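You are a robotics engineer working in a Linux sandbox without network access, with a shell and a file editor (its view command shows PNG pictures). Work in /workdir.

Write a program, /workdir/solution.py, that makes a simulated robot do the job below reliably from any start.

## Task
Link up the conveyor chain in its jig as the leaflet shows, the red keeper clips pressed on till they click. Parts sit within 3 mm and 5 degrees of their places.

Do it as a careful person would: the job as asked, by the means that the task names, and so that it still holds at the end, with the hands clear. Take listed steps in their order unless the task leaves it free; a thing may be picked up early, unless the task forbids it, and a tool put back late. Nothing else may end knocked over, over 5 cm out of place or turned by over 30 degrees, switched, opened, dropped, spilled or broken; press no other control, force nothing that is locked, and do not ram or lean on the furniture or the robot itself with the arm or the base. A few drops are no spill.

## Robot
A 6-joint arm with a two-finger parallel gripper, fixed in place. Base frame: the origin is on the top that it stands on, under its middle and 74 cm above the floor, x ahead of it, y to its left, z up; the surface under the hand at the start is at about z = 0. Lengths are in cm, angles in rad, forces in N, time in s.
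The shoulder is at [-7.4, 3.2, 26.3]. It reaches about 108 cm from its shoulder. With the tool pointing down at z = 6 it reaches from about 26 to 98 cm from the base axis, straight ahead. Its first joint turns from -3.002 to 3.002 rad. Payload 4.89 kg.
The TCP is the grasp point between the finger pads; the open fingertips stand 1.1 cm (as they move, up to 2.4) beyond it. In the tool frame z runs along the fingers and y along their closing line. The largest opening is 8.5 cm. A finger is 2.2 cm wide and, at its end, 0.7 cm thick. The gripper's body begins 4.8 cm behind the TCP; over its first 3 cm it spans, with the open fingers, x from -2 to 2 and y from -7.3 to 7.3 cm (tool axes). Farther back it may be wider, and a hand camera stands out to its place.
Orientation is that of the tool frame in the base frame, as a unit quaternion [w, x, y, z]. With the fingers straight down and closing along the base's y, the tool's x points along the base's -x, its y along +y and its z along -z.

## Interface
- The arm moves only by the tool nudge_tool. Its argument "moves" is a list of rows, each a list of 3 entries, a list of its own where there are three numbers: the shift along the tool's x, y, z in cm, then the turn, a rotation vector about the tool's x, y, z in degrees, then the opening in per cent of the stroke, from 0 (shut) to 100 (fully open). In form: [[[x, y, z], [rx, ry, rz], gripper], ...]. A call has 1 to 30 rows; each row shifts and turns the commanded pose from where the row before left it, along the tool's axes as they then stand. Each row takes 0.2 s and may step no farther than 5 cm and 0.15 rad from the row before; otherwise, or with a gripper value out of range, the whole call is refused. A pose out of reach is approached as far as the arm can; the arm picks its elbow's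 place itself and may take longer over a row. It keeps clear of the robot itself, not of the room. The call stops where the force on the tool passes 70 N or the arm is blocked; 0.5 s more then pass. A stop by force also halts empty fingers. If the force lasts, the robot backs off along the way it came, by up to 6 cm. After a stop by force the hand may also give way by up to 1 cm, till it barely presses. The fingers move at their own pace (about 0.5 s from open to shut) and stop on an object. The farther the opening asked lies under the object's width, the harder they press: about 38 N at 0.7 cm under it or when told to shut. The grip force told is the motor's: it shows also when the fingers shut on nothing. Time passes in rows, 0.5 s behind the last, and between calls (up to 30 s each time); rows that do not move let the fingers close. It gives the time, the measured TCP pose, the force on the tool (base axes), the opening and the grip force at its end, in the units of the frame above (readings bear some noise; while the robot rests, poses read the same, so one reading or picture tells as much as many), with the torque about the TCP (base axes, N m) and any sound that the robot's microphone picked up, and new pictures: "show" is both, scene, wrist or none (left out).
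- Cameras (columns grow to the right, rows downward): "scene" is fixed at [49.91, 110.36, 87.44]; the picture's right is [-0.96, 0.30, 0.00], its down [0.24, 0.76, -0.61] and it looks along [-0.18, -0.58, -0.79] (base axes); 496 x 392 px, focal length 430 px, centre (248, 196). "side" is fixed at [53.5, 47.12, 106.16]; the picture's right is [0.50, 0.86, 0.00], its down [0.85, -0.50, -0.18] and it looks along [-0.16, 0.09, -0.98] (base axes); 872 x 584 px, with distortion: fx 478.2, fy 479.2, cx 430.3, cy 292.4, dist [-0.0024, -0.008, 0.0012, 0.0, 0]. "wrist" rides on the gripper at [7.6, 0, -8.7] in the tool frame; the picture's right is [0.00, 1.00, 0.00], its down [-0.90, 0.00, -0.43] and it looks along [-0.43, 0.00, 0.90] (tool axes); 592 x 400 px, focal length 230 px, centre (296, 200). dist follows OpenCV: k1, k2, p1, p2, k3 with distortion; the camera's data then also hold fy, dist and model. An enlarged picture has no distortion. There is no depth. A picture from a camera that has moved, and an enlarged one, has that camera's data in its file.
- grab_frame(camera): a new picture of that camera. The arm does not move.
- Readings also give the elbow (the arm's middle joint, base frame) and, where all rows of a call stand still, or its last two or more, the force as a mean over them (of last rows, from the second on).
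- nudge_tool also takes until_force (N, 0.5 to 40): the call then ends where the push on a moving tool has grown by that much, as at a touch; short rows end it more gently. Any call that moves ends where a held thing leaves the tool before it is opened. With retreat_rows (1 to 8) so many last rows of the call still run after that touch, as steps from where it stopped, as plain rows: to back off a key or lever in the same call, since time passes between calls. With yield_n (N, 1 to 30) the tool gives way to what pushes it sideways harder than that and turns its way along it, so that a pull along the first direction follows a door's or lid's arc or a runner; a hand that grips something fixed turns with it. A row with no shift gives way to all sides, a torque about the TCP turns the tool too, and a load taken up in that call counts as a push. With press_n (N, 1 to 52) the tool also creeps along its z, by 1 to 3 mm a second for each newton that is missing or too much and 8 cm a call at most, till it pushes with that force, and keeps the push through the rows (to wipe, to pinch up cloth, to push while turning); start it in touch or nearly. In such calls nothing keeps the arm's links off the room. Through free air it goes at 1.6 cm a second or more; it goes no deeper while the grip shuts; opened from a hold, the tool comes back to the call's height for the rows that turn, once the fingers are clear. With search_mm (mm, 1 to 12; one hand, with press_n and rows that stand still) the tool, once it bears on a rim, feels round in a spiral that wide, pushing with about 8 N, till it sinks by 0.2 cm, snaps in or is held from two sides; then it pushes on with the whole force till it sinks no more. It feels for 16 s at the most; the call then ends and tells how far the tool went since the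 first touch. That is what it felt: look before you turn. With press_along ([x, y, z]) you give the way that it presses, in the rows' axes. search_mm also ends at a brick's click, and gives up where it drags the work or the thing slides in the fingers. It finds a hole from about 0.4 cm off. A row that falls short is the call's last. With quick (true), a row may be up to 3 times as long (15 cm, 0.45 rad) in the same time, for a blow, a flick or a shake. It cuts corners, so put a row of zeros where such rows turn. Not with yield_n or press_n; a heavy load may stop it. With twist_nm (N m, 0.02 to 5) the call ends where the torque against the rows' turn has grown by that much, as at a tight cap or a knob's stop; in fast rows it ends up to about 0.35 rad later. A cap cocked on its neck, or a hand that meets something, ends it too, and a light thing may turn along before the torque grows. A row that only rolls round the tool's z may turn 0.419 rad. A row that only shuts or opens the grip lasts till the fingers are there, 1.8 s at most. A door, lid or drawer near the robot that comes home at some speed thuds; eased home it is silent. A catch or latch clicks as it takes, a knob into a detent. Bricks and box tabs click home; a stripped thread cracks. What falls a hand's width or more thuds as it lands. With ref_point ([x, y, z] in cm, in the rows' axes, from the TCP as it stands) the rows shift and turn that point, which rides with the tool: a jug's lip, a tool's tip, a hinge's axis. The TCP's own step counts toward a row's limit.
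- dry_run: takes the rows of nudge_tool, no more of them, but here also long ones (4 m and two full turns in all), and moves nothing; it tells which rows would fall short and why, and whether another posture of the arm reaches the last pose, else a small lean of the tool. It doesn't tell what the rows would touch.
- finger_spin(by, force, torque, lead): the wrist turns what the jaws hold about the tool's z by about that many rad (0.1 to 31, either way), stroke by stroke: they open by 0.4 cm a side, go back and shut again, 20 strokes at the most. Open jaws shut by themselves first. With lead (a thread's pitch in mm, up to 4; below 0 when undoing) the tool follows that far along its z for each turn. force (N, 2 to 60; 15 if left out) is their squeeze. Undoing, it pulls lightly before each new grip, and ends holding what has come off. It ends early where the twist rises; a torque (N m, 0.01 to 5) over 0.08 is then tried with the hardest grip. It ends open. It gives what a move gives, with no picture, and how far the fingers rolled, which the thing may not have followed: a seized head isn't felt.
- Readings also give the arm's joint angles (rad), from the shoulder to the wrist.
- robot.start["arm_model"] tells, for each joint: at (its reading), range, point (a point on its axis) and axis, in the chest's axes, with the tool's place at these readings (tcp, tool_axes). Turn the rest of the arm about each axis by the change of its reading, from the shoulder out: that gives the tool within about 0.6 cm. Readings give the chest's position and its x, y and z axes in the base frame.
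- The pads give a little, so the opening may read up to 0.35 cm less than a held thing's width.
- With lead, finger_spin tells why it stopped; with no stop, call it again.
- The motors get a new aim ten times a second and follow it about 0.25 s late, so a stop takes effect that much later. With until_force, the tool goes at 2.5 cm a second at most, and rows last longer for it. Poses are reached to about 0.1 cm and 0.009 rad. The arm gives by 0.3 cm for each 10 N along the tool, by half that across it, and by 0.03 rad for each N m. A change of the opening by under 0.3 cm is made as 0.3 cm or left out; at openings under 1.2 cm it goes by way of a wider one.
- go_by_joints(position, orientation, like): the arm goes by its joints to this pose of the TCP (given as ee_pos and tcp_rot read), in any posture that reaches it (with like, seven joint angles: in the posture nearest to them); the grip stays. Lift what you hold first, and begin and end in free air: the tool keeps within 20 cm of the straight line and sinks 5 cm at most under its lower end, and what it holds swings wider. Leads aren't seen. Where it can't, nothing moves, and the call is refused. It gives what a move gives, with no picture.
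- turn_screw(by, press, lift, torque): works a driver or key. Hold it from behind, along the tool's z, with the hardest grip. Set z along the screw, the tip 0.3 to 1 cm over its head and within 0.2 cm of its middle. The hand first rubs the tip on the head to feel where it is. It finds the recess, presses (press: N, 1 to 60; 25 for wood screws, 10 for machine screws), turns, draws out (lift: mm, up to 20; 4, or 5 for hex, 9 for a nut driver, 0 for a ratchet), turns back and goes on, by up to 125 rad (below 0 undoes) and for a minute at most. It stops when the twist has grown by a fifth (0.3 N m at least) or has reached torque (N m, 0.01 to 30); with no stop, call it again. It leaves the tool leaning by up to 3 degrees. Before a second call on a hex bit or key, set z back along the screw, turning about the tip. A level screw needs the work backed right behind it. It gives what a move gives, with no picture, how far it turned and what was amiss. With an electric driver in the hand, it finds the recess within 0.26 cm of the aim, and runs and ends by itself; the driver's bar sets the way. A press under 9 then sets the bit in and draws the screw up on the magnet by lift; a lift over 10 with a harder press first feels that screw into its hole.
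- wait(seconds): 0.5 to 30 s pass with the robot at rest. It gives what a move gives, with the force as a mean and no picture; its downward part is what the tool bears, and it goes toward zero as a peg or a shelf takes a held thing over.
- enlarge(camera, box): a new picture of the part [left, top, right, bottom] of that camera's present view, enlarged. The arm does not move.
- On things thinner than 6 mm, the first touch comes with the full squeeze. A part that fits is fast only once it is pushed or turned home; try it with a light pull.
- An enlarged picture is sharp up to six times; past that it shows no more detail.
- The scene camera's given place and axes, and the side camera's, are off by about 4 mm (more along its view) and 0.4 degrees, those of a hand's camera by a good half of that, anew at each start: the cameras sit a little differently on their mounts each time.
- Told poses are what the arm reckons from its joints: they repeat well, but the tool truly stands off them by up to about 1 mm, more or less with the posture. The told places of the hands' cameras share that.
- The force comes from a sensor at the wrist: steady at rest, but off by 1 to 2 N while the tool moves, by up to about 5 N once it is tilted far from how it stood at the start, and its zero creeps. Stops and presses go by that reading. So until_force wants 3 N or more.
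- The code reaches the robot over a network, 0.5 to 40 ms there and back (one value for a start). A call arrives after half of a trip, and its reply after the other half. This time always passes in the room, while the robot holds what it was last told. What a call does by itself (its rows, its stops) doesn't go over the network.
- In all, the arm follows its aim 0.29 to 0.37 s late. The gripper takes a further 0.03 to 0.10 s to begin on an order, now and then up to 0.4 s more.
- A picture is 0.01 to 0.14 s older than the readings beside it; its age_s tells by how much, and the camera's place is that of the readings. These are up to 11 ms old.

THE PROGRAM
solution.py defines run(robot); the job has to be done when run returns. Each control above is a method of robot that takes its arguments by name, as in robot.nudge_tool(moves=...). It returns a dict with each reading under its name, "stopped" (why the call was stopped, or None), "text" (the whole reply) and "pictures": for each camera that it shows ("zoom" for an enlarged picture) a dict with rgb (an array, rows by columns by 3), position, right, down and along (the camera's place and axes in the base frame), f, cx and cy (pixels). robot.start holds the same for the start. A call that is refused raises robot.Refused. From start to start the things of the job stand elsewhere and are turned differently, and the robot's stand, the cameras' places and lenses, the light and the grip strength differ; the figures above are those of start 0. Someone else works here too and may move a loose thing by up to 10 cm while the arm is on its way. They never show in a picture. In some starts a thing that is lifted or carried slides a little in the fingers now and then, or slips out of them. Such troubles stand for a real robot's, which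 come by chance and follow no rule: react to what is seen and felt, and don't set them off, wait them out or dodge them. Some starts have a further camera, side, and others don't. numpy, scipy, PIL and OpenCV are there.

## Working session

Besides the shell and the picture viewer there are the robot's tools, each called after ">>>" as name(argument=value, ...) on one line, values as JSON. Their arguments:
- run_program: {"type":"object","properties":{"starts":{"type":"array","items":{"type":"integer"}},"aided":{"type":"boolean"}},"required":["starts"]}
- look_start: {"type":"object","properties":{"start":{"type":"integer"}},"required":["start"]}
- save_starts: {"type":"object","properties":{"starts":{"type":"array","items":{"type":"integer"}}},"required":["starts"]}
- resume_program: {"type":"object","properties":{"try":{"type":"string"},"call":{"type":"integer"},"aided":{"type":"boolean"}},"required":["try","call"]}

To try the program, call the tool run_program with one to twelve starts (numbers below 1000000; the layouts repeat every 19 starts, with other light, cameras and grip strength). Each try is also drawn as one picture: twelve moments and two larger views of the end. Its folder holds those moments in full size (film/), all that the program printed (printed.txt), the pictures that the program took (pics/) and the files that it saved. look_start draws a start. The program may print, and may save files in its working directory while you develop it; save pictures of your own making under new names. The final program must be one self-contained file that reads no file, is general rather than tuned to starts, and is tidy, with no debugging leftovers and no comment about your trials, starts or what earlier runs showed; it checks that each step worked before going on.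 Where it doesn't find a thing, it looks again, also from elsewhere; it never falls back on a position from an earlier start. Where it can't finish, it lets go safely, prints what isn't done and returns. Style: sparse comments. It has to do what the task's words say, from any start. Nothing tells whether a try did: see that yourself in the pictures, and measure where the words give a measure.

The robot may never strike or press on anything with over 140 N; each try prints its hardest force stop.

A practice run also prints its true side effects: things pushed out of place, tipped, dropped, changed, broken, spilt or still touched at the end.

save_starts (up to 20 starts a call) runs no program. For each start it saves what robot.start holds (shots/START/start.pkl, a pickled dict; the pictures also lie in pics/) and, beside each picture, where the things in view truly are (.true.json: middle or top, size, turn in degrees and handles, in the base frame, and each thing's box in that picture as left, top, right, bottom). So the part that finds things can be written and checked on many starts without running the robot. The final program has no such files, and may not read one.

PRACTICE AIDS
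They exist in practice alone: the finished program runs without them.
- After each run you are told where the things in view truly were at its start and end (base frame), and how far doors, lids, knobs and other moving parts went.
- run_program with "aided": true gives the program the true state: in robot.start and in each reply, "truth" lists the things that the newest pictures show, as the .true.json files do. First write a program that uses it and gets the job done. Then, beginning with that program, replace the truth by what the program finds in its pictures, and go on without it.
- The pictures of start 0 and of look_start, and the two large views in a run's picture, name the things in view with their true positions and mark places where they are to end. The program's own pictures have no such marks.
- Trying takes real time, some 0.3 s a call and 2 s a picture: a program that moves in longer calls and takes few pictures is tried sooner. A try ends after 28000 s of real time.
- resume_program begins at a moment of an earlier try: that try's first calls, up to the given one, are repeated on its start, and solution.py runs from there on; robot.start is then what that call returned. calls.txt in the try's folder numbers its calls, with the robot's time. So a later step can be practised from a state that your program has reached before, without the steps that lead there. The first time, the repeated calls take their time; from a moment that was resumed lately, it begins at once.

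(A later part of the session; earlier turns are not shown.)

```bash
cd /workdir && cat src/h_job.py
```

```text
# ---------------------------------------------------------------- ways to hold a part

LEANS = np.radians([0, -10, 10, -16, 16, -22, 22, -28, 28, -35, 35, -42, 42])
MOST_LEAN = 0.8
# G is the part's pose in the hand. A direct grasp is one in which the part can be fitted.
Grasp = namedtuple("Grasp", "part G width cost direct opening slide", defaults=(0.0, None))


def way_out(H):
    """The steepest way up that runs between the pads."""
    way = UP - H[2, 1] * H[:3, 1]
    return way / norm(way)


def backed(H, distance):
    return pose(*distance * way_out(H)) @ H


def grips_on(part):
    """The usual grips for a part that lies about flat: the fingertips' pose on it, the width and the cost."""
    for grip in part.kind.grips if tilt_of(part.T) < 0.5 else []:
        for yaw, lean in product((grip.yaw, grip.yaw + np.pi), LEANS):
            tips = leaning(grip.x, grip.y, grip.height + 1.1 * abs(np.sin(lean)), yaw, lean)
            yield tips, grip.width, grip.cost + 3 * abs(lean)


def pinches_on(part):
    """The same for any attitude: the fingers close across one of the part's pieces, or across them all."""
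    shape = part.kind.shape
    pieces = np.array(shape.boxes)
    groups = [(group[:, 0].min(0), group[:, 1].max(0)) for group in (pieces, pieces[-len(shape.rounds):])]
    for low, high in np.unique(np.round([*pieces, *groups], 2), axis=0):
        for turn, width in zip(([0, 0, np.pi / 2], [0, 0, 0], [np.pi / 2, 0, 0]), high - low):
            for side, lean in product((0, np.pi), np.radians(np.arange(0, 360, 15))):
                middle = turned(turn, (low + high) / 2) @ leaning(0, 0, 0, side, lean)
                slant = tilt_of(part.T @ middle)
                if slant > MOST_LEAN or width > STROKE - 0.5:
                    continue
                askew = min(tilt_of(T) for T in equals(part.kind, inv(middle)))
                for x, depth in product((0, -0.7, 0.7, -1.5, 1.5, -2.4, 2.4), (1.2, 0.8, 0.45, 0.15, -0.2, -0.7, -1.4, -2.2)):
                    tips = middle @ pose(x, 0, -depth)
                    off = norm(apply(tips, (0, 0, 1)) - shape.middle)
                    yield tips, width, 1 + slant + 3 * max(askew - 0.7, 0) + 0.4 * off


def bite(shape, G, width):
    """How far from their tips both pads bear on the part, opposite each other; 0 if they don't."""
    x, z = (v.ravel() for v in np.meshgrid(np.arange(-0.8, 0.9, 0.2), np.arange(0.28, 3, 0.2)))
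    inside = np.all([gaps(apply(inv(G), np.c_[x, 0 * x + side * (width / 2 - 0.08), z - tip_depth(width)]),
                          shape.solids) < 0 for side in (-1, 1)], 0)
    return z[inside].mean() if inside.sum() >= 3 else 0.0


def set_down(kind, G, opening):
    """The hand's pose that sets a part down at the origin, as near to flat as it can lean, and the part's."""
    G = min(equals(kind, G), key=tilt_of)
    axis = rotvec_of(turning(G[:3, 2], UP)) / max(tilt_of(G), 1e-6)
    for lean in np.linspace(min(tilt_of(G), 0.95), 0, 12):
        R = turned(lean * axis)
        foot = apply(R @ G, kind.shape.corners)[:, 2].min()
        tips = min(apply(R, np.vstack(hand_hulls(width)))[:, 2].min() for width in (opening, max(opening - 1.4, 0)))
        if tips > foot - 1.0:
            break
    H = pose(*-apply(R @ G, kind.shape.middle)[:2], -min(foot, tips - 0.1)) @ R
    return H, H @ G


# ---------------------------------------------------------------- the job

TRAVEL_HEIGHT = 6.5


class Fitter:
    def __init__(self, robot):
        self.robot = robot
        self.arm = Arm(robot)
        self.bench = None
        self.held = None
        self.held_width = 0.0
        self.last_place = None
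        self.failed = []

    # ---- getting about

    def outline(self, width=None):
        """Points on the hand and on what it holds, in the hand's frame."""
        points = hand_points(round(width or self.arm.opening, 1), 1.2)
        if self.held:
            points = np.vstack([points, apply(self.held.T, self.held.kind.shape.corners[::4])])
        return points

    def clearance(self, poses, points):
        """How far the arm keeps from the leaflet, the wall and the stand at each pose; below 0 out of reach."""
        poses = np.array(poses)
        margin, roll, wrist, elbow = self.arm.posture(poses)
        fixtures = self.bench.fixtures()
        clear = np.min([20 * margin, 200 * (2.95 - abs(roll)), gaps(wrist, fixtures).min(1) - 6,
                        gaps(elbow, self.bench.backdrop()).min(1) - 7.5], 0)
        for i in np.flatnonzero(clear > -1):
            clear[i] = min(clear[i], gaps(apply(poses[i], points), fixtures).min())
        return clear

    def allowed(self, poses, points, room=1.0):
        return self.clearance(poses, points) > room

    def route(self, B):
        """Poses that lead to B clear of everything, or None."""
        A, points = self.arm.aim, self.outline()
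        floor = min([TRAVEL_HEIGHT] + [apply(H, points)[:, 2].min() for H in (A, B)]) - 0.7
        detours = [[]] + [[raised(A, dz), raised(B, dz)] for dz in (3, 10)]
        for y, z in (-3, 16), (-15, 16), (-15, 35):
            hub = apply(self.bench.jig, (0, y, z))
            turns = [self.upright_at(hub, H) for H in (A, B)]
            detours += [turns[:1], turns[1:], turns, [raised(A, 10)] + turns + [raised(B, 10)]]
        for room in 2.0, 0.7, min(self.clearance([A], points)[0] - 0.3, 0.0):
            for detour in detours:
                poses = self.arm.swing([A] + detour + [B])
                if (self.allowed(poses, points, room).all()
                        and min(apply(H, points)[:, 2].min() for H in poses) > floor and self.arm.reaches(poses)):
                    return poses
        return None

    def upright_at(self, place, like):
        """An upright pose at the place with the last joint as it stands in another pose."""
        H = pose(*place)
        return pose(*place, self.arm.posture(H)[1] - np.clip(self.arm.posture(like)[1], -2.8, 2.8))

    def travel(self, H):
        """Returns whether there was a way to the pose."""
        poses = self.route(H)
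        if poses:
            self.arm.run(poses)
        return bool(poses)

    def camera_over(self, place, height, yaw, pitch=0.0):
        """The hand's pose that puts the camera this high over a place, with the place in plain view."""
        H = leaning(0, 0, 0, yaw, pitch)
        ray = H[:3, :3] @ (0.2, 0, -1)
        H[:3, 3] = place + ray * height / ray[2] - (H @ self.arm.mount)[:3, 3]
        return H

    def go_to_any(self, poses):
        """Travels to the first of the poses that can be reached. Returns whether there was one."""
        return any(self.allowed([H], self.outline(), 2.0)[0] and self.travel(H) for H in poses)

    def view_from(self, place, height, yaws, pitches=(0,)):
        return self.go_to_any(self.camera_over(place, height, yaw, pitch) for pitch in pitches for yaw in yaws)

    # ---- learning the bench

    def find_jig(self):
        arm = self.arm
        pictures = [Picture(p) for p in self.robot.start["pictures"].values()]
        for roll in 0.0, -2.0, 2.0, None:
            for guess in guess_jig(pictures):
                jig = best_fit(pictures, JIG, guess, 2.5, 0.08, 0.5)
                if max(evidence(picture, JIG, jig) for picture in pictures) > 22:
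                    self.bench = Bench(jig, best_fit(pictures, LEAFLET, jig @ pose(2, 22), 12, 0.2, 0.7))
                    return
            if roll is not None:
                H = pose(*arm.aim[:3, 3] + 2 * UP)
                arm.run(arm.swing([arm.aim, H @ pose(yaw=arm.posture(H)[1] - roll)]))
                pictures += [arm.look(), Picture(self.robot.grab_frame(camera="scene")["pictures"]["scene"])]
        raise Stuck("the jig is nowhere to be seen")

    def calibrate(self):
        bench, arm = self.bench, self.arm
        pictures = []
        for turn, x, pitch in (-2.6, 0, 0), (-1.7, -6, 0.35), (-0.9, 6, -0.3), (0.2, 0, 0.3), (1.3, 6, 0), (2.2, -6, -0.3):
            yaws = arm.bearing(bench.jig[:3, 3]) + turn + np.array([0, 0.3, -0.3])
            if self.view_from(apply(bench.jig, (x, 1.5, JIG_TOP)), 22, yaws, (pitch, pitch / 2, 0)):
                pictures.append(arm.look(apply(bench.jig, JIG.corners)))
                dbg_picture(self, pictures[-1], "cal")  #DBG
        if len(pictures) < 2:
            raise Stuck("the hand can't get a view of the jig")
        jig = best_fit(pictures, JIG, bench.jig, 2.5, 0.06, 0.3)
        jig = refine(pictures, JIG, jig, [1, 1, 0.1, 0, 0, 0.05], 0.35, [0.25] * 3 + [0.005] * 3)
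        if joint_support(pictures, JIG, jig)[0] < 0.4:
            raise Stuck("the hand's pictures don't agree on the jig")
        bench.jig = jig
        arm.correction = inv(pictures[0].told) @ pictures[0].T
        self.last_place = bench.jig[:3, 3]
        dbg("calibrated", bench.jig[:3, 3], np.degrees(yaw_of(bench.jig)), arm.correction[:3, 3], np.degrees(rotvec_of(arm.correction)), [round(support(p, JIG, bench.jig)[0], 2) for p in pictures])  #DBG

    def explore(self, near, spread, height):
        """Takes in and yields pictures that between them cover the top, first of all near a place."""
        arm, bench = self.arm, self.bench
        fixtures, fingers = bench.fixtures(), hand_solids(arm.width)
        cells = apply(bench.jig, [(x, y, 0) for x in range(-48, 52, 3) for y in range(-42, 34, 3)])
        reach = norm(cells[:, :2] - arm.axis[:2])
        cells = cells[(reach > 12) & (reach < 104) & (gaps(cells, fixtures) > 0)]
        views = np.array([self.camera_over(place, height, yaw) for place in [near, *cells[::11]]
                          for yaw in np.radians(np.arange(0, 360, 60))])
        views = views[self.allowed(views, self.outline(), 2.0)]

        def covered(H):
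            camera = H @ arm.mount
            eye = camera[:3, 3]
            return (arm.lens.inside(arm.lens.pixels(apply(inv(camera), cells)), 1000 / height)
                    & (norm(cells[:, :2] - eye[:2]) < 0.95 * height) & ~hidden(cells, eye, fixtures)
                    & ~hidden(cells, eye, moved(fingers, H), -30 / height))

        covers = np.array([covered(H) for H in views])
        worth = np.exp(-norm(cells - near) / spread)
        while (useful := covers @ np.sign(worth) > 1).any():
            way = norm(views[:, :3, 3] - arm.aim[:3, 3])
            i = np.argmax(useful * (covers @ worth) / (200 + way))
            if self.go_to_any([views[i]]):
                worth[covers[i]] = 0
                picture = arm.look()
                dbg_picture(self, picture, "survey")  #DBG
                bench.update(picture, 1.1 * height)
                yield picture
            covers[i] = False

    def survey(self):
        for _ in islice(self.explore(apply(self.bench.jig, (3, -4, 0)), 30, 38), 10):
            if not any(map(self.bench.missing, KINDS)):
                break
        dbg("survey", len(self.bench.loose), [(p.kind.name, p.centre[:2].round(1).tolist()) for p in self.bench.loose])  #DBG

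    def search(self, place):
        """Looks for the missing parts around a place, in slanting pictures from three sides."""
        pictures = []
        place = np.r_[place[:2], self.bench.jig[2, 3] + 2]
        around = place + np.c_[hull_of([(0, 0, 13)], 12), np.zeros(12)]
        for turn in -2.1, 0, 2.1:
            yaws = self.arm.bearing(place) + turn + np.array([0, 0.35, -0.35, 0.7, -0.7])
            if self.view_from(place, 22, yaws, (-0.25, -0.1, 0.1, 0.5)):
                pictures.append(self.arm.look(around))
                dbg_picture(self, pictures[-1], "close", place=place)  #DBG
        if len(pictures) > 1:
            self.bench.search(pictures, place)

    def hunt(self, kind):
        """Looks for a part of the kind: where it was lost, then all over the top, then closely all round."""
        bench, lost = self.bench, self.last_place
        self.search(lost)
        if bench.missing(kind):
            for part in bench.loose:
                part.detail = 0.0
            for _ in self.explore(lost, 10, 26):
                if not bench.missing(kind):
                    return
        places = apply(bench.jig, [(x, y, 0) for x in range(-28, 43, 14) for y in (-24, -11, 2, 14)])
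        for place in sorted(places, key=lambda p: norm(p - lost))[:10]:
            if bench.missing(kind):
                self.search(place)

    # ---- picking up

    def seats(self, step, G):
        """The part's poses in its seat that the hand can bring it to, with the part at G in the hand."""
        seat = self.bench.seat(step)
        seats = [seat, seat @ pose(yaw=np.pi)] if step.kind.symmetric else [seat]
        points = hand_points(6.0, 1.2)
        seats = [T for T in seats if self.allowed([T @ inv(G), raised(T, 6) @ inv(G)], points).all()]
        return sorted(seats, key=lambda T: abs(self.arm.posture(T @ inv(G))[1]))

    def grasps(self, part, step):
        """The grasps on a part, cheapest first, whether or not there is room for them."""
        options, roll = [], self.arm.posture(self.arm.aim)[1]
        for tips, width, cost in chain(grips_on(part), pinches_on(part) if part.stray else []):
            G = inv(tips @ pose(z=tip_depth(width)))
            H = part.T @ inv(G)
            direct = not part.stray and cost < 1 and tilt_of(G) < 0.01 and bool(self.seats(step, G))
            cost += 0.05 * abs(self.arm.posture(H)[1] - roll) + 2 * (not direct)
            cost += sum(1.5 for F in self.failed if norm(F[:3, 3] - H[:3, 3]) < 1.2 and np.trace(inv(F) @ H) > 3.96)
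            options.append(Grasp(part, G, width, cost, direct))
        return sorted(options, key=lambda option: option.cost)

    def best_grasp(self, part, step):
        """The cheapest grasp with room for the fingers, or None."""
        clutter, slide = self.bench.clutter(part.centre, part), self.bench.way_free(part)
        best = None
        for option in self.grasps(part, step):
            if best and best.cost < option.cost:
                break
            H, width = part.T @ inv(option.G), option.width
            depth = bite(part.kind.shape, option.G, width) if part.stray and tilt_of(option.G) > 0.01 else 1.0
            if (not depth or gaps(apply(H, hand_points(round(width + 0.2, 1), 0.35)), part.solids).min() < -0.02
                    or (room := self.clearance([H, self.above(option)], hand_points(round(width + 1, 1), 1.2)).min()) < 0.2):
                continue
            for spare, cost in [(0.7, 0)] if part.kind in PLATES and width > 1 else [(1.6, 0), (1.0, 0.2), (0.6, 0.6)]:
                opening = np.clip(width + spare, 1.25, STROKE)
                points = apply(H, hand_points(round(opening, 1), 0.35))
                points = points[points[:, 2] < part.centre[2] + 6]
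                out = way_out(H)
                gap = min(gaps(points, part.solids).min() + 0.1,
                          *(gaps(points + d, clutter).min() for d in (0.25 * out, 1.75 * out, 0.25 * out + slide)))
                cost += option.cost + 20 * max(0.28 - gap, 0) + 3 * max(1.2 - room, 0) + 5 * max(0.7 - depth, 0)
< truncated lines 294-337 >
...h.missing(step.kind):
                raise Stuck("it is no longer where it was")
            grasp = seen and self.best_grasp(seen[0], step)
            if grasp and norm(rotvec_of(self.above(grasp) @ inv(arm.aim))) < 0.3:
                return grasp
        raise Stuck("no steady look at it")

    def push(self, part, step):
        """Pushes a part with the shut fingers to where it can be gripped. Returns whether there was a way."""
        arm, bench = self.arm, self.bench
        clutter, hand = bench.clutter(part.centre) + bench.fixtures(), hand_points(0.0, 1.2)
        corners = apply(part.T, part.kind.shape.corners) - part.centre
        for shift in sorted(disc(10, 2.5), key=norm)[5:]:
            if not (part.passes(np.linspace(0 * shift, shift, 12), clutter)
                    and self.best_grasp(Part(part.kind, pose(*shift) @ part.T, stray=part.stray), step)):
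                continue
            way = shift / norm(shift)
            x, y, _ = part.centre + ((corners @ way).min() - 1.8) * way
            for lean, yaw in product(LEANS, np.radians(np.arange(0, 360, 30))):
                H = leaning(x, y, part.foot + 0.2, yaw, lean) @ pose(z=tip_depth(0) + 1.1 * np.tan(abs(lean)))
                path = [backed(H, 7), H, *line(H, pose(*shift + 1.5 * way) @ H, 2)]
                arm.opening = 0
                if (self.allowed(path, hand, 0.2).all() and gaps(apply(H, hand), part.solids).min() > 0.2
                        and all(gaps(apply(P, hand), clutter).min() > 0 for P in path) and self.travel(path[0])):
                    dbg("  DRAG", part.kind.name, part.centre, shift, np.degrees(tilt_of(H)))  #DBG
                    if not arm.feel(H, 5, 0.3):
                        arm.feel(path[-1], 8, 0.5)
                    self.rise()
                    return True
        return False

    def pick(self, grasp):
        arm, part = self.arm, grasp.part
        dbg("pick", part.kind.name, "STRAY" * part.stray, part.centre, np.degrees(yaw_of(part.T)), "w", grasp.width, "cost", grasp.cost, "open", grasp.opening, "direct", grasp.direct, "lean", np.degrees(tilt_of(part.T @ inv(grasp.G))), "askew", np.degrees(tilt_of(grasp.G)), "slide", grasp.slide)  #DBG
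        H = part.T @ inv(grasp.G)
        self.bench.forget(part)
        self.failed.append(H)
        arm.opening = grasp.opening
        arm.move(self.above(grasp))
        if not arm.feel(backed(H, 0.6), 5, 0.3):
            arm.settle()
            # A thin plate is only caught with the fingertips down on what it lies on.
            arm.feel(backed(H, -0.4 if part.kind in PLATES else 0), 3.5, 0.1)
        if arm.hand[2, 3] > H[2, 3] + 0.25:
            raise Stuck("the fingers met something on the way down")
        if part.kind in PLATES:
            # The fingertips reach farther as they close.
            arm.follow([backed(arm.aim, 0.7 * (tip_depth(grasp.width) - tip_depth(grasp.opening)))] * 2, touching=True)
            arm.set_opening(max(grasp.width + 0.3, 1.25))
        arm.set_opening(max(grasp.width - 1.0, 0))
        dbg("  gripped", arm.width, arm.now["grasp_force"], "off", (inv(H) @ arm.hand)[:3, 3], arm.now["wrist_force"])  #DBG
        if not max(grasp.width - 0.4, 0.15) < arm.width < grasp.width + (0.6 if part.stray else 0.25):
            arm.set_opening(grasp.opening)
            raise Stuck("the grip missed")
        self.held, self.held_width = Part(part.kind, grasp.G), arm.width
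        if part.stray:
            free = pose(*grasp.slide + 0.1 * UP) @ arm.aim
            if arm.feel(free, 10, 0.3) or arm.feel(raised(free, 3.5), 10, 0.3):
                self.let_go()
                raise Stuck("it is caught")
        self.failed.pop()
        arm.move(pose(*grasp.slide) @ self.above(grasp), 1.5)
        self.check_hold()

    def holding(self):
        return self.held and self.arm.width > max(self.held_width - 0.4, 0.15)

    def check_hold(self):
        if not self.holding():
            raise Stuck("the held thing left the fingers")

    def rise(self):
        H = self.arm.aim
        lowest = apply(H, self.outline())[:, 2].min()
        self.arm.move(backed(H, max(TRAVEL_HEIGHT - lowest, 0.5) / way_out(H)[2]), 1.5)

    def let_go(self, spare=0.9):
        self.last_place = apply(self.arm.hand, self.held.centre)
        self.arm.set_opening(self.held_width + spare)
        self.held = None
        self.rise()

    def look_at_held(self, also=()):
        """Measures how the part lies in the hand. Returns the picture, which holds these points too."""
        arm, kind = self.arm, self.held.kind
        self.check_hold()
        corners = apply(arm.hand @ self.held.T, kind.shape.corners)
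        picture = arm.look(np.vstack([corners - 1, corners + 1, *also]))
        dbg_picture(self, picture, "sight")  #DBG
        G, share = locate_held(picture.within(arm.hand), kind.shape, self.held.T)
        dbg("  SLID" if norm(G[:3, 3] - self.held.T[:3, 3]) > 0.25 or norm(rotvec_of(G @ inv(self.held.T))) > 0.03 else "  in hand", G[:3, 3] - self.held.T[:3, 3], np.degrees(rotvec_of(G @ inv(self.held.T))), "share", share)  #DBG
        self.held = Part(kind, G)
        return picture.behind(moved(self.held.solids, arm.hand))

    def free_spots(self):
        """Places on the top within easy reach, the roomiest and nearest first."""
        arm, bench = self.arm, self.bench
        spots = [apply(bench.jig, (x, y, 0)) for x in range(-30, 31, 3) for y in range(-27, -11, 3)]

        def cost(spot):
            room = min([14] + [norm(part.centre[:2] - spot[:2]) for part in bench.loose])
            return 0.1 * norm(spot - arm.aim[:3, 3]) - room + 0.1 * norm(spot - bench.jig[:3, 3])

        return sorted((spot for spot in spots if 42 < norm(spot[:2] - arm.axis[:2]) < 78), key=cost)

    def park(self):
        """Sets the held part down on a free spot, as flat as can be, where it can be taken to be fitted."""
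        arm, bench, kind = self.arm, self.bench, self.held.kind
        step = next(step for step in STEPS if step.kind is kind and step not in bench.done)
        self.look_at_held()
        opening = min(self.held_width + 1.4, STROKE)
        down, T = set_down(kind, self.held.T, opening)
        for spot, turn in product(self.free_spots()[:20], (0, 0.8, -0.8, 1.6, -1.6, 2.4, -2.4, np.pi)):
            yaw = yaw_of(arm.aim @ inv(down)) + arm.bearing(spot) - arm.bearing(arm.aim[:3, 3]) + turn
            H = pose(*spot, yaw) @ down
            over = backed(H, TRAVEL_HEIGHT / way_out(H)[2])
            part = Part(kind, pose(*spot, yaw + yaw_of(T)) @ pose(*-kind.shape.middle[:2]))
            if not (self.allowed([H, over], self.outline()).all()
                    and gaps(apply(H, hand_points(round(opening, 1), 1.2)), bench.clutter(spot)[1:]).min() > 1
                    and getattr(self.best_grasp(part, step), "direct", False) and self.travel(over)):
                continue
            self.check_hold()
            arm.move(backed(H, 3))
            arm.feel(backed(H, -0.4 if T[2, 3] < 0.05 else 0), 4, 0.25)
            dbg("  parked", spot, "dz", arm.hand[2, 3] - H[2, 3], "lean", np.degrees(tilt_of(H)), "tilt", np.degrees(tilt_of(T)), "drop", Part(kind, T).foot)  #DBG
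            if tilt_of(T) < 0.2 and Part(kind, T).foot < 0.5:
                bench.loose.append(part)
            return self.let_go(1.4)
        raise Stuck("no free spot")

    # ---- fitting

    def sight(self, seat):
        """Measures the held part and the work around its seat in one picture. Returns the hand's pose at the seat."""
        bench = self.bench
        around = apply(seat, np.c_[box(-7, 7, -3.5, 4.5), np.full(4, JIG_TOP - seat[2, 3])])
        picture = self.look_at_held([around]).within(bench.jig)
        assembly = bench.assembly(seat[:3, 3])
        error = refine([picture], assembly, np.eye(4), [0.1, 0.1, 0, 0, 0, 0], 0.1)
        dbg("  jig error", error[:3, 3], "share", support(picture, assembly, error)[0])  #DBG
        return bench.jig @ error @ inv(bench.jig) @ seat @ inv(self.held.T)

    def insert(self, H, rise, slack):
        """Lowers the hand to H, feeling round where the part bears too early. Returns whether it got there."""
        arm = self.arm
        arm.line_up(raised(H, rise + 0.3))
        dbg("  lined up", (inv(H) @ arm.hand)[:3, 3])  #DBG
        for _ in range(2):
            arm.feel(raised(arm.aim, H[2, 3] - arm.aim[2, 3] - 0.35), 5)
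            dbg("  down", (inv(H) @ arm.hand)[:3, 3], arm.now["wrist_force"])  #DBG
            if arm.hand[2, 3] - H[2, 3] > slack:
                arm.follow([arm.aim] * 3, press_n=8, search_mm=3)
                dbg("  search", (inv(H) @ arm.hand)[:3, 3], arm.now["wrist_force"])  #DBG
            self.check_hold()
            if arm.hand[2, 3] - H[2, 3] < slack:
                return True
        return False

    def fit(self, step):
        arm = self.arm
        for seat in self.seats(step, self.held.T):
            if self.travel(raised(seat, TRAVEL_HEIGHT - step.seat) @ inv(self.held.T)):
                break
        else:
            raise Stuck("the seat is out of reach in this grip")
        rise = step.entry - step.seat
        for _ in range(4):
            arm.move(raised(seat, rise + 1.2) @ inv(self.held.T), 1.0)
            if self.insert(self.sight(seat), rise, 0.4 if step.kind is CLIP else 0.25):
                break
            dbg("  RETRY")  #DBG
            arm.move(raised(arm.aim, 0.5), 0.5)
        else:
            raise Stuck("it won't go in")
        if step.kind is CLIP and not self.clicked():
            arm.feel(raised(arm.aim, -1.5), 28, 0.1)
        self.let_go()
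        if not self.confirm(step):
            raise Stuck("it is not in its seat")

    def clicked(self):
        return "snap" in self.arm.heard

    def press_clip(self, step):
        """Presses on the middle of a clip with the fingers shut."""
        arm, seat = self.arm, self.bench.seat(step)
        dbg("  PRESS")  #DBG
        arm.set_opening(0)
        over = raised(seat, CLIP.face[1] + tip_depth(0) + 2)
        if self.go_to_any(over @ pose(yaw=turn) for turn in (0, np.pi, np.pi / 2, -np.pi / 2)):
            arm.feel(raised(arm.aim, -3.6), 35, 0.1)
            self.rise()

    def confirm(self, step):
        """Notes the step as done if its part is in its seat. Returns whether it is."""
        seated = self.shows_seated(step)
        if step.kind is CLIP and not (seated and self.clicked()):
            self.press_clip(step)
            seated = self.shows_seated(step) or self.clicked()
        if seated:
            self.bench.forget(Part(step.kind, self.bench.seat(step)))
            self.bench.done.append(step)
            if step.kind is CLIP: dbg("  heard", self.arm.heard or "NOTHING")  #DBG
            self.arm.heard = ""
        return seated

    def shows_seated(self, step):
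        seat = self.bench.seat(step)
        corners = apply(seat, step.kind.shape.corners)
        picture = self.arm.look(corners, 0.7)
        dbg_picture(self, picture, "check", pitches=step.pitches)  #DBG
        if self.bench.seated(picture, step):
            return True
        for turn in 0, np.pi:
            yaws = yaw_of(seat) + turn + np.array([1.2, 1.9, 0.6, 2.5])
            if self.view_from(corners.mean(0), 19, yaws):
                picture = self.arm.look(corners, 0.7)
                dbg_picture(self, picture, "check", pitches=step.pitches)  #DBG
                if self.bench.seated(picture, step):
                    return True
        return False

    def review(self, place):
        """After a fall, looks whether the parts fitted around there still sit right."""
        for step in self.bench.uncovered():
            seat = self.bench.seat(step)[:3, 3]
            if norm(seat[:2] - place[:2]) < 9 and not self.shows_seated(step):
                dbg("  UNSEATED", step.kind.name, step.pitches)  #DBG
                self.bench.done.remove(step)
                self.last_place = seat

    # ---- the whole job

    def advance(self, step):
        """Does one thing toward the step: fits its part, lays one ready, or clears a stray away."""
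        bench = self.bench
        if bench.missing(step.kind):
            self.hunt(step.kind)
        if any(part.kind is step.kind and apart(part.kind, part.T, bench.seat(step)) < 0.7
               for part in bench.loose) and self.confirm(step):
            return
        grasp = self.approach(step)
        self.pick(grasp)
        if grasp.direct:
            return self.fit(step)
        self.park()
        if grasp.part.stray:
            self.review(grasp.part.centre)

    def recover(self):
        """Gets the hand up and empty."""
        if self.held and not self.holding():
            # The fall lies a few rows back.
            self.last_place = apply(self.arm.trail[0], self.held.centre)
            self.held = None
        self.rise()
        if self.held:
            self.park()

    def work(self):
        self.find_jig()
        self.arm.set_opening(0)
        self.calibrate()
        self.survey()
        attempts, troubled = Counter(), False
        while left := [step for step in STEPS if step not in self.bench.done]:
            step = left[0]
            attempts[STEPS.index(step)] += 1
            if attempts[STEPS.index(step)] > 16:
                raise Stuck("too many attempts")
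            try:
                if troubled:
                    self.recover()
                troubled = False
                dbg("=====", step.kind.name, step.pitches)  #DBG
                self.advance(step)
            except Exception as trouble:
                print(f"{step.kind.name}: {trouble}".split(";")[0])
                if not isinstance(trouble, Stuck): dbg("CRASH", __import__("traceback").format_exc())  #DBG
                dbg("TROUBLE", step.kind.name, trouble, "hand", self.arm.hand[:3, 3], "jig", apply(inv(self.bench.jig), self.arm.hand[:3, 3]))  #DBG
                troubled = True

    def withdraw(self):
        """Leaves the hand empty and clear of the work."""
        arm = self.arm
        try:
            self.recover()
        except Stuck:
            if self.held:
                arm.feel(raised(arm.aim, -apply(arm.aim, self.outline())[:, 2].min()), 4, 0.25)
                self.let_go()
        if self.bench:
            self.go_to_any(raised(arm.aim, dz) for dz in (8, 4))


def run(robot):
    fitter = Fitter(robot)
    for stage in fitter.work, fitter.withdraw:
        try:
            stage()
        except Exception as trouble:
            print(f"Stopped: {trouble}")
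            dbg("CRASH", __import__("traceback").format_exc())  #DBG
    left = [step for step in STEPS if not fitter.bench or step not in fitter.bench.done]
    for step in left:
        print(f"Not done: the {step.kind.name} at {step.pitches} pitches from the jig's middle")
    if not left:
        print("The chain is linked up and its three clips are on.")
```

```bash
cd /workdir && sed -n 290,340p src/h_job.py
```

```text
                out = way_out(H)
                gap = min(gaps(points, part.solids).min() + 0.1,
                          *(gaps(points + d, clutter).min() for d in (0.25 * out, 1.75 * out, 0.25 * out + slide)))
                cost += option.cost + 20 * max(0.28 - gap, 0) + 3 * max(1.2 - room, 0) + 5 * max(0.7 - depth, 0)
                if gap > 0.05 and not (best and best.cost <= cost):
                    best = option._replace(cost=cost, opening=opening, slide=slide)
        return best

    def choose(self, step):
        """The grasp to make next: strays are cleared first, from the top down."""
        for part in sorted((part for part in self.bench.loose if part.stray), key=lambda part: -part.centre[2]):
            if grasp := self.best_grasp(part, step):
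                return grasp
        grasps = [self.best_grasp(part, step) for part in self.bench.loose if part.kind is step.kind and not part.stray]
        seat = self.bench.seat(step)[:3, 3]
        return min(filter(None, grasps), key=lambda g: g.cost + 0.01 * norm(g.part.centre - seat), default=None)

    def above(self, grasp):
        H = grasp.part.T @ inv(grasp.G)
        return backed(H, (max(TRAVEL_HEIGHT - grasp.part.foot, 4.0) + grasp.part.stray) / way_out(H)[2])

    def approach(self, step):
        """Brings the open hand over a part. Returns the grasp as seen afresh from there."""
        arm, bench = self.arm, self.bench
        for _ in range(4):
            grasp = self.choose(step)
            if not grasp:
                for part in bench.loose:
                    if part.kind is step.kind:
                        bench.forget(part)
                        self.last_place = part.centre
                        if self.push(part, step):
                            break
                raise Stuck("none found that can be picked up")
            self.last_place = grasp.part.centre
            arm.opening = grasp.opening
            if not self.travel(self.above(grasp)):
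                self.failed.append(grasp.part.T @ inv(grasp.G))
                continue
            if grasp.part.stray:
                return grasp
            picture = arm.look()
            dbg_picture(self, picture, "pick")  #DBG
            bench.forget(grasp.part)
            seen = [part for part in bench.update(picture, 16) if part.kind is step.kind
                    and norm(part.centre - grasp.part.centre) < 1.5]
            if not seen: dbg("NOT WHERE IT WAS", step.kind.name, grasp.part.centre)  #DBG
            if not seen and bench.missing(step.kind):
                raise Stuck("it is no longer where it was")
            grasp = seen and self.best_grasp(seen[0], step)
            if grasp and norm(rotvec_of(self.above(grasp) @ inv(arm.aim))) < 0.3:
```

```bash
cd /workdir && cat src/f_arm.py src/g_bench.py
```

```text
# ---------------------------------------------------------------- the arm
# The hand's frame is the tool's turned upright: z from the fingertips toward the wrist,
# y along the closing line, the camera on its -x side.

FLIP = np.diag([-1.0, 1.0, -1.0, 1.0])
STROKE = 8.55


def tip_depth(width):
    """How far the fingertips stand beyond the TCP."""
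    return np.interp(width, [0, 1.3, 2.3, 3.43, 4.73, 6.0, 6.8, 7.72, 8.52],
                     [2.39, 2.44, 2.43, 2.34, 2.17, 1.91, 1.7, 1.39, 1.11])


def hand_hulls(width):
    """The corners of the hand's convex pieces."""
    y, z = width / 2, -tip_depth(width)
    hulls = []
    for side in -1, 1:
        for profile, half in (
                ([(y, z), (y + 0.66, z), (y, z + 3.8), (y + 0.66, z + 3.8)], 1.1),
                ([(y + 0.6, z + 0.6), (y + 1.35, z + 0.6), (y + 0.6, z + 3.8), (y + 1.4, z + 3.8)], 0.8),
                ([(y, z + 3.8), (y + 1.4, z + 3.3), (y + 3.1, z + 4), (y + 3.2, z + 5),
                  (7, 7.5), (6.8, 10), (0.7, 8)], 1.9)):
            hulls.append([(x, side * a, b) for a, b in profile for x in (-half, half)])
    for xs, half, zs in (((-2, 2), 3.8, (4.8, 8)), ((-3.8, 3.8), 3.8, (7, 19)),
                         ((3.8, 5.5), 1.8, (8.5, 14.5)), ((-10, -6.2), 1.5, (7.8, 12))):
        hulls.append([(x, side * half, b) for x in xs for side in (-1, 1) for b in zs])
    return [np.array(h, float) for h in hulls]


def hand_solids(width):
    """What may stand in the hand camera's view."""
    return [hull_solid(corners) for corners in hand_hulls(width)[:-1]]


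@lru_cache(200)
def hand_points(width, spacing):
    """Points on the hand: this far apart on the fingers, three times as far on its body."""
    points = []
    for corners in hand_hulls(width):
        step = spacing * (1 if corners[:, 2].min() < 1 else 3)
        lines = np.vstack([np.linspace(a, b, int(norm(b - a) / step) + 2)
                           for i, a in enumerate(corners) for b in corners[:i]])
        points += [corners, lines[np.unique(np.round(lines / step), axis=0, return_index=True)[1]]]
    return np.vstack(points)


def line(A, B, step=3.5):
    """Poses after A up to B, close enough together for one row each."""
    twist, shift = rotvec_of(B @ inv(A)), B[:3, 3] - A[:3, 3]
    n = max(1, int(np.ceil(max(norm(shift) / step, norm(twist) / 0.13))))
    return [stepped(A, np.r_[shift, twist] * i / n) for i in range(1, n + 1)]


def leaning(x, y, z, yaw, pitch=0.0):
    return pose(x, y, z, yaw) @ turned([0, pitch, 0])


class Stuck(Exception):
    """Something went wrong that another attempt may mend."""


class Arm:
    def __init__(self, robot):
        self.robot = robot
        self.now = robot.start
        self.axis = np.array(robot.start["arm_model"]["point"][0]) + robot.start["chest position"]
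        self.aim = self.hand
        self.opening = self.width
        self.heard = ""
        self.trail = [self.aim]
        self.correction = np.eye(4)
        self.mount = inv(self.hand) @ Picture(robot.start["pictures"]["wrist"]).told
        self.lens = Picture(robot.start["pictures"]["wrist"])

    @property
    def hand(self):
        w, x, y, z = self.now["tcp_rot"]
        return turned(Rotation.from_quat([x, y, z, w]).as_rotvec(), self.now["ee_pos"]) @ FLIP

    @property
    def width(self):
        return self.now["width"]

    def bearing(self, point):
        return np.arctan2(point[1] - self.axis[1], point[0] - self.axis[0])

    def posture(self, H):
        """For hand poses: the margin of reach, the last joint's angle, points in the wrist and in the elbow."""
        up = H[..., :3, 2]
        wrist = H[..., :3, 3] + 24.2 * up
        d = wrist - self.axis
        first = np.arctan2(d[..., 1], d[..., 0]) - np.arcsin(13.35 / np.maximum(norm(d[..., :2]), 13.4))
        left = np.stack([-np.sin(first), np.cos(first), 0 * first], -1)
        ahead = np.cross(left, up)
        ahead /= norm(ahead)[..., None]
        bend = wrist - 10 * ahead
        reach = bend - 13.35 * left - self.axis
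        span = norm(reach)[..., None]
        along = np.minimum((42.5 ** 2 - 39.2 ** 2 + span ** 2) / (2 * span), 42.5)
        elbow = self.axis + (along * reach + np.sqrt(42.5 ** 2 - along ** 2) * np.cross(reach, left)) / span
        x = H[..., :3, 0]
        roll = -np.arctan2((x * np.cross(up, ahead)).sum(-1), (x * ahead).sum(-1))
        # The forearm meets the stand's post where the first joint passes -1.87.
        margin = np.min([span[..., 0] - 16, 80.6 - span[..., 0], norm(d[..., :2]) - 22, 10 * (first + 1.87)], 0)
        return (margin, roll, np.stack([wrist - 4 * up, wrist, bend, bend - 7 * left, bend - 12 * left], -2),
                np.stack([(elbow + self.axis + reach) / 2, elbow - left, elbow + 17 * left], -2))

    def swing(self, stations):
        """Poses through the stations, going round the base and never past the last joint's stop."""
        values = []
        for H in stations:
            d = H[:3, 3] - self.axis
            angles = Rotation.from_matrix(H[:3, :3]).as_euler("ZYX")
            bearing = self.bearing(H[:3, 3])
            near = bearing - 0.3 - self.posture(H)[1]
            values.append(np.r_[norm(d[:2]), bearing, H[2, 3], near + wrap(angles[0] - near), angles[1:]])
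        poses = []
        for a, b in zip(values, values[1:]):
            d = abs(b - a)
            length = norm(d[:3] * (1, max(a[0], b[0]), 1))
            n = int(np.ceil(max(length / 3.5, d[3:].sum() / 0.135, 1)))
            for r, bearing, z, *angles in np.linspace(a, b, n + 1)[np.r_[1:n + 1, n]]:
                place = self.axis[0] + r * np.cos(bearing), self.axis[1] + r * np.sin(bearing), z
                poses.append(turned(Rotation.from_euler("ZYX", angles).as_rotvec(), place))
        return poses

    def rows(self, poses):
        rows, before = [], self.aim @ FLIP
        for H in poses:
            step = inv(before) @ H @ FLIP
            rows.append([step[:3, 3].tolist(), np.degrees(rotvec_of(step)).tolist(),
                         float(np.clip(100 * self.opening / STROKE, 0, 100))])
            before = H @ FLIP
        return rows

    def reaches(self, poses):
        some = np.unique(np.linspace(0, len(poses) - 1, 30).round().astype(int))
        return "fall short" not in self.robot.dry_run(moves=self.rows([poses[i] for i in some]))["text"]

    def follow(self, poses, touching=False, **options):
        """Runs one row for each pose. Returns why it stopped early, or None."""
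        for i in range(0, len(poses), 30):
            part = poses[i:i + 30]
            begin = self.aim
            self.now = self.robot.nudge_tool(moves=self.rows(part), **options)
            stopped = self.now["stopped"] or ("out of reach" if "out of reach" in self.now["text"] else None)
            self.heard += str(self.now.get("heard", ""))
            dbg_call(self, part, options)  #DBG
            reached = np.argmin([norm(H[:3, 3] - self.hand[:3, 3]) for H in part])
            self.trail = (self.trail + list(part[:reached + 1]))[-4:]
            if stopped and "row's line" in stopped:
                path = np.array([begin] + list(part))
                fine = np.linspace(path[:-1], path[1:], 30).reshape(-1, 4, 4)
                self.aim = turned(rotvec_of(min(path, key=lambda H: norm(H[:3, 3] - self.hand[:3, 3]))),
                                  min(fine[:, :3, 3], key=lambda p: norm(p - self.hand[:3, 3])))
            elif stopped or "press_n" in options:
                self.aim = self.hand
            else:
                self.aim = part[-1].copy()
                if not touching:
                    self.settle()
            if stopped:
                return stopped
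        return None

    def settle(self):
        """In free air the measured pose tells where the commanded one lies."""
        error = self.hand[:3, 3] - self.aim[:3, 3]
        twist = rotvec_of(self.hand @ inv(self.aim))
        self.aim = stepped(self.aim, np.r_[(1.0 if norm(error) > 0.1 else 0.7) * error,
                                           (1.0 if norm(twist) > 0.02 else 0.3) * twist])

    def run(self, poses):
        if stopped := self.follow(poses):
            raise Stuck(stopped)

    def move(self, H, step=3.5):
        self.run(line(self.aim, H, step) + [H])

    def line_up(self, H, tolerance=0.035):
        """Comes down to a pose in free air in short steps, each of which mends the last one's error."""
        for dz in 0.3, 0.15, 0, 0.15, 0:
            self.move(raised(H, dz), 0.8)
            if dz < 0.2 and norm(self.hand[:2, 3] - H[:2, 3]) < tolerance:
                break

    def feel(self, H, force, step=0.15):
        """Moves toward H till the push grows by the force. Returns whether it did."""
        stopped = self.follow(line(self.aim, H, step), touching=True, until_force=force)
        if stopped and "as much as was asked" not in stopped:
            raise Stuck(stopped)
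        return bool(stopped)

    def set_opening(self, width):
        self.opening = min(width, STROKE)
        return self.follow([self.aim] * 3, touching=True)

    def look(self, points=None, zoom=1.0):
        """A picture from the hand camera; with points, enlarged to just hold them."""
        size = self.lens.size
        corner, span = np.zeros(2), size.astype(float)
        if points is not None:
            uv = self.lens.pixels(apply(inv(self.hand @ self.mount @ self.correction), points))
            low, high = np.clip(uv.min(0), 0, size), np.clip(uv.max(0), 0, size)
            span = size * np.clip(((high - low) / size).max() / zoom, 1 / 6, 1)
            corner = np.clip((low + high - span) / 2, 0, size - span)
        reply = self.robot.enlarge(camera="wrist", box=np.r_[corner, corner + span].tolist())
        return Picture(reply["pictures"]["zoom"], self.correction, moved(hand_solids(self.width), self.hand))


# ---------------------------------------------------------------- what stands where

class Bench:
    def __init__(self, jig, leaflet):
        self.jig, self.leaflet = jig, leaflet
        self.loose, self.done = [], []

    def seat(self, step):
        return self.jig @ pose(step.pitches * PITCH, 0, step.seat)

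    @property
    def fitted(self):
        return [Part(step.kind, self.seat(step)) for step in self.done]

    def backdrop(self):
        return moved([LEAFLET_SOLID], self.leaflet) + moved([WALL], self.jig)

    def fixtures(self):
        return self.backdrop() + STAND_SOLIDS

    def clutter(self, near, without=None):
        """The solids of the top, the jig, the rack and the parts around a point."""
        solids = moved([np.array([[0, 0, 1.0, 0]])] + JIG.solids + RACK.solids, self.jig)
        for part in self.loose + self.fitted:
            if norm(part.centre - near) < 18 and not (without and norm(part.centre - without.centre) < 0.3):
                solids += part.solids
        return solids

    def assembly(self, near):
        """The jig with the parts fitted around a point, as one shape in the jig's frame."""
        shape = Shape()
        shape.add(JIG, np.eye(4))
        for part in self.fitted:
            if norm(part.centre[:2] - near[:2]) < 12:
                shape.add(part.kind.shape, inv(self.jig) @ part.T)
        return shape

    def parts_in(self, picture, reach):
        """The loose parts that a picture shows."""
        covers = {"red": [], "yellow": [], "grey": moved(JIG.solids + [prism(RACK_OUTLINE, 0, 1.2)], self.jig)
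                  + [faces - (0, 0, 0, 1.0) for faces in self.fixtures()]}
        found = []
        for colour, points in patches(picture, self.jig, covers, reach):
            kinds = [kind for kind in filter(self.wanted, KINDS)
                     if kind.colour in (("steel", "black") if colour == "grey" else (colour,))]
            while len(points) > 55:
                place = np.r_[points.mean(0)[:2], self.jig[2, 3]]
                radius = max(1.5, norm(points[:, :2] - place[:2]).max() - 2.5)
                part, _ = identify(picture, kinds, pose(*place), radius)
                covered = part and hidden(points, picture.eye, part.solids, -0.6)
                if not part or covered.sum() < 40:
                    break
                found.append(part)
                points = points[~covered]
        for x in RACK_SLOTS:
            slot = self.jig @ pose(x, 13, 1.2)
            if picture.inside(picture.project(slot[:3, 3]), 10) and norm(slot[:2, 3] - picture.eye[:2]) < reach:
                found += self.plate_on_rails(picture, slot)
        return found

    def plate_on_rails(self, picture, slot):
        """A plate lies level on its two rails, or tipped over one of them if its middle is beyond it."""
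        part, weight = identify(picture, PLATES, slot, 2.5)
        off = apply(inv(slot), part.centre)[0] if part else 0.0
        if part and abs(off) < 0.7:
            return [part]
        fits = [(part, weight * (abs(off) < RAIL_EDGE + 0.1))]
        for side in [np.sign(off)] if part else [-1, 1]:
            edge = slot @ turned([0, side * np.radians(13.5), 0], (side * RAIL_EDGE, 0, 0))
            part, weight = identify(picture, PLATES, edge, 2.0)
            if part and side * apply(inv(edge), part.centre)[0] > -0.25:
                fits.append((part, weight))
        return [part for part, _ in [max(fits, key=lambda fit: fit[1] * bool(fit[0]))] if part]

    def wanted(self, kind):
        return any(step.kind is kind and step not in self.done for step in STEPS)

    def missing(self, kind):
        return (sum(step.kind is kind for step in STEPS)
                > sum(part.kind is kind for part in self.loose + self.fitted))

    def update(self, picture, reach):
        """Takes in what a picture shows. Returns the parts seen in it."""
        strays = [part for part in self.loose if part.stray]
        picture = picture.behind(self.fixtures() + [s for part in self.fitted + strays for s in part.solids])
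        found = [part for part in self.parts_in(picture, reach) if gaps(part.centre, self.fixtures()) > 0.3]
        self.loose = [part for part in self.loose
                      if self.wanted(part.kind) and (part.stray or not wrong_colour(picture, part))]
        for part in found:
            if not any(old.stray and norm(old.centre[:2] - part.centre[:2]) < 2.2
                       or old.detail > 1.2 * part.detail and norm(old.centre[:2] - part.centre[:2]) < 1.5
                       for old in self.loose):
                self.loose = [old for old in self.loose if norm(old.centre[:2] - part.centre[:2]) > 2.2] + [part]
        return found

    def forget(self, part):
        self.loose = [old for old in self.loose if old.kind is not part.kind or norm(old.centre - part.centre) > 1.5]

    def recheck(self, pictures):
        """Corrects the loose parts that the pictures show well, and forgets those that have gone."""
        for part in self.loose:
            shape, others = part.kind.shape, self.clutter(part.centre, part)[1:]
            views = [p.behind(others) for p in pictures if share_in_view(p, shape, part.T) > 0.8]
            if views:
                self.forget(part)
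                T = refine(views, shape, part.T, [0.5, 0.5, 0, 0, 0, 0.1], 0.3)
                if joint_support(views, shape, T)[0] > 0.42 and not part.stray:
                    self.loose.append(Part(part.kind, T, part.detail))
                else: dbg("  forgot", part.kind.name, part.centre, joint_support(views, shape, T))  #DBG

    def search(self, pictures, place):
        """Finds the missing parts that lie around a place, in whatever attitude."""
        pictures = [picture.behind(self.fixtures()) for picture in pictures]
        self.recheck(pictures)
        while kinds := list(filter(self.missing, KINDS)):
            things = [(JIG, self.jig), (RACK, self.jig)] + [(p.kind.shape, p.T) for p in self.loose + self.fitted]
            fits = [(kind, *find_stray([unexplained(p, things, kind.colour, place) for p in pictures],
                                       kind, place, self.clutter(place))) for kind in kinds]
            kind, weight, T = max(fits, key=lambda fit: fit[1])
            dbg("  search", [(k.name, round(w, 1)) for k, w, _ in fits], *([] if T is None else [apply(T, kind.shape.middle), "jig", apply(inv(self.jig) @ T, kind.shape.middle), "tilt", np.degrees(tilt_of(T))]))  #DBG
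            if weight < 4.5:
                return
            _, y, z = apply(inv(self.jig), T[:3, 3])
            level = 1.2 if kind in PLATES and 11 < y < 16.5 else 0.0
            if tilt_of(T) < 0.08 and abs(z - level) < 0.3:
                self.loose.append(Part(kind, pose(*T[:2, 3], self.jig[2, 3] + level, yaw_of(T))))
            else:
                self.loose.append(Part(kind, T, stray=True))

    def way_free(self, part):
        """The shortest level shift after which a part can be lifted straight out."""
        clutter = self.clutter(part.centre, part)
        for shift in sorted(disc(3.5, 0.5), key=norm) if part.stray else []:
            if part.passes([*np.linspace(0.1 * UP, 0.1 * UP + shift, 7),
                            *shift + np.outer(np.arange(1, 14), 0.3 * UP)], clutter):
                return shift
        return np.zeros(3)

    def uncovered(self):
        """The steps done whose parts nothing holds down yet."""
        return [step for step in self.done if step.kind is not CLIP and not any(
            abs(other.pitches - step.pitches) <= 1 and other.seat > step.seat for other in self.done)]

    def seated(self, picture, step):
        """Whether the picture shows the step's part in its seat."""
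        shape, seat = step.kind.shape, self.seat(step)
        others = [s for part in self.fitted if norm(part.T[:3, 3] - seat[:3, 3]) > 0.1 for s in part.solids]
        picture = picture.behind(others + moved(JIG.solids, self.jig) * (step.seat >= JIG_TOP))
        T = refine([picture], shape, seat, [0.3, 0.3, 0.3, 0.05, 0.05, 0.05], 0.2)
        off = inv(seat) @ T
        dbg("  seated?", step.kind.name, off[:3, 3], np.degrees(rotvec_of(off)), support(picture, shape, T))  #DBG
        return support(picture, shape, T)[0] > 0.45 and norm(off[:3, 3]) < 0.28 and norm(rotvec_of(off)) < 0.07
```

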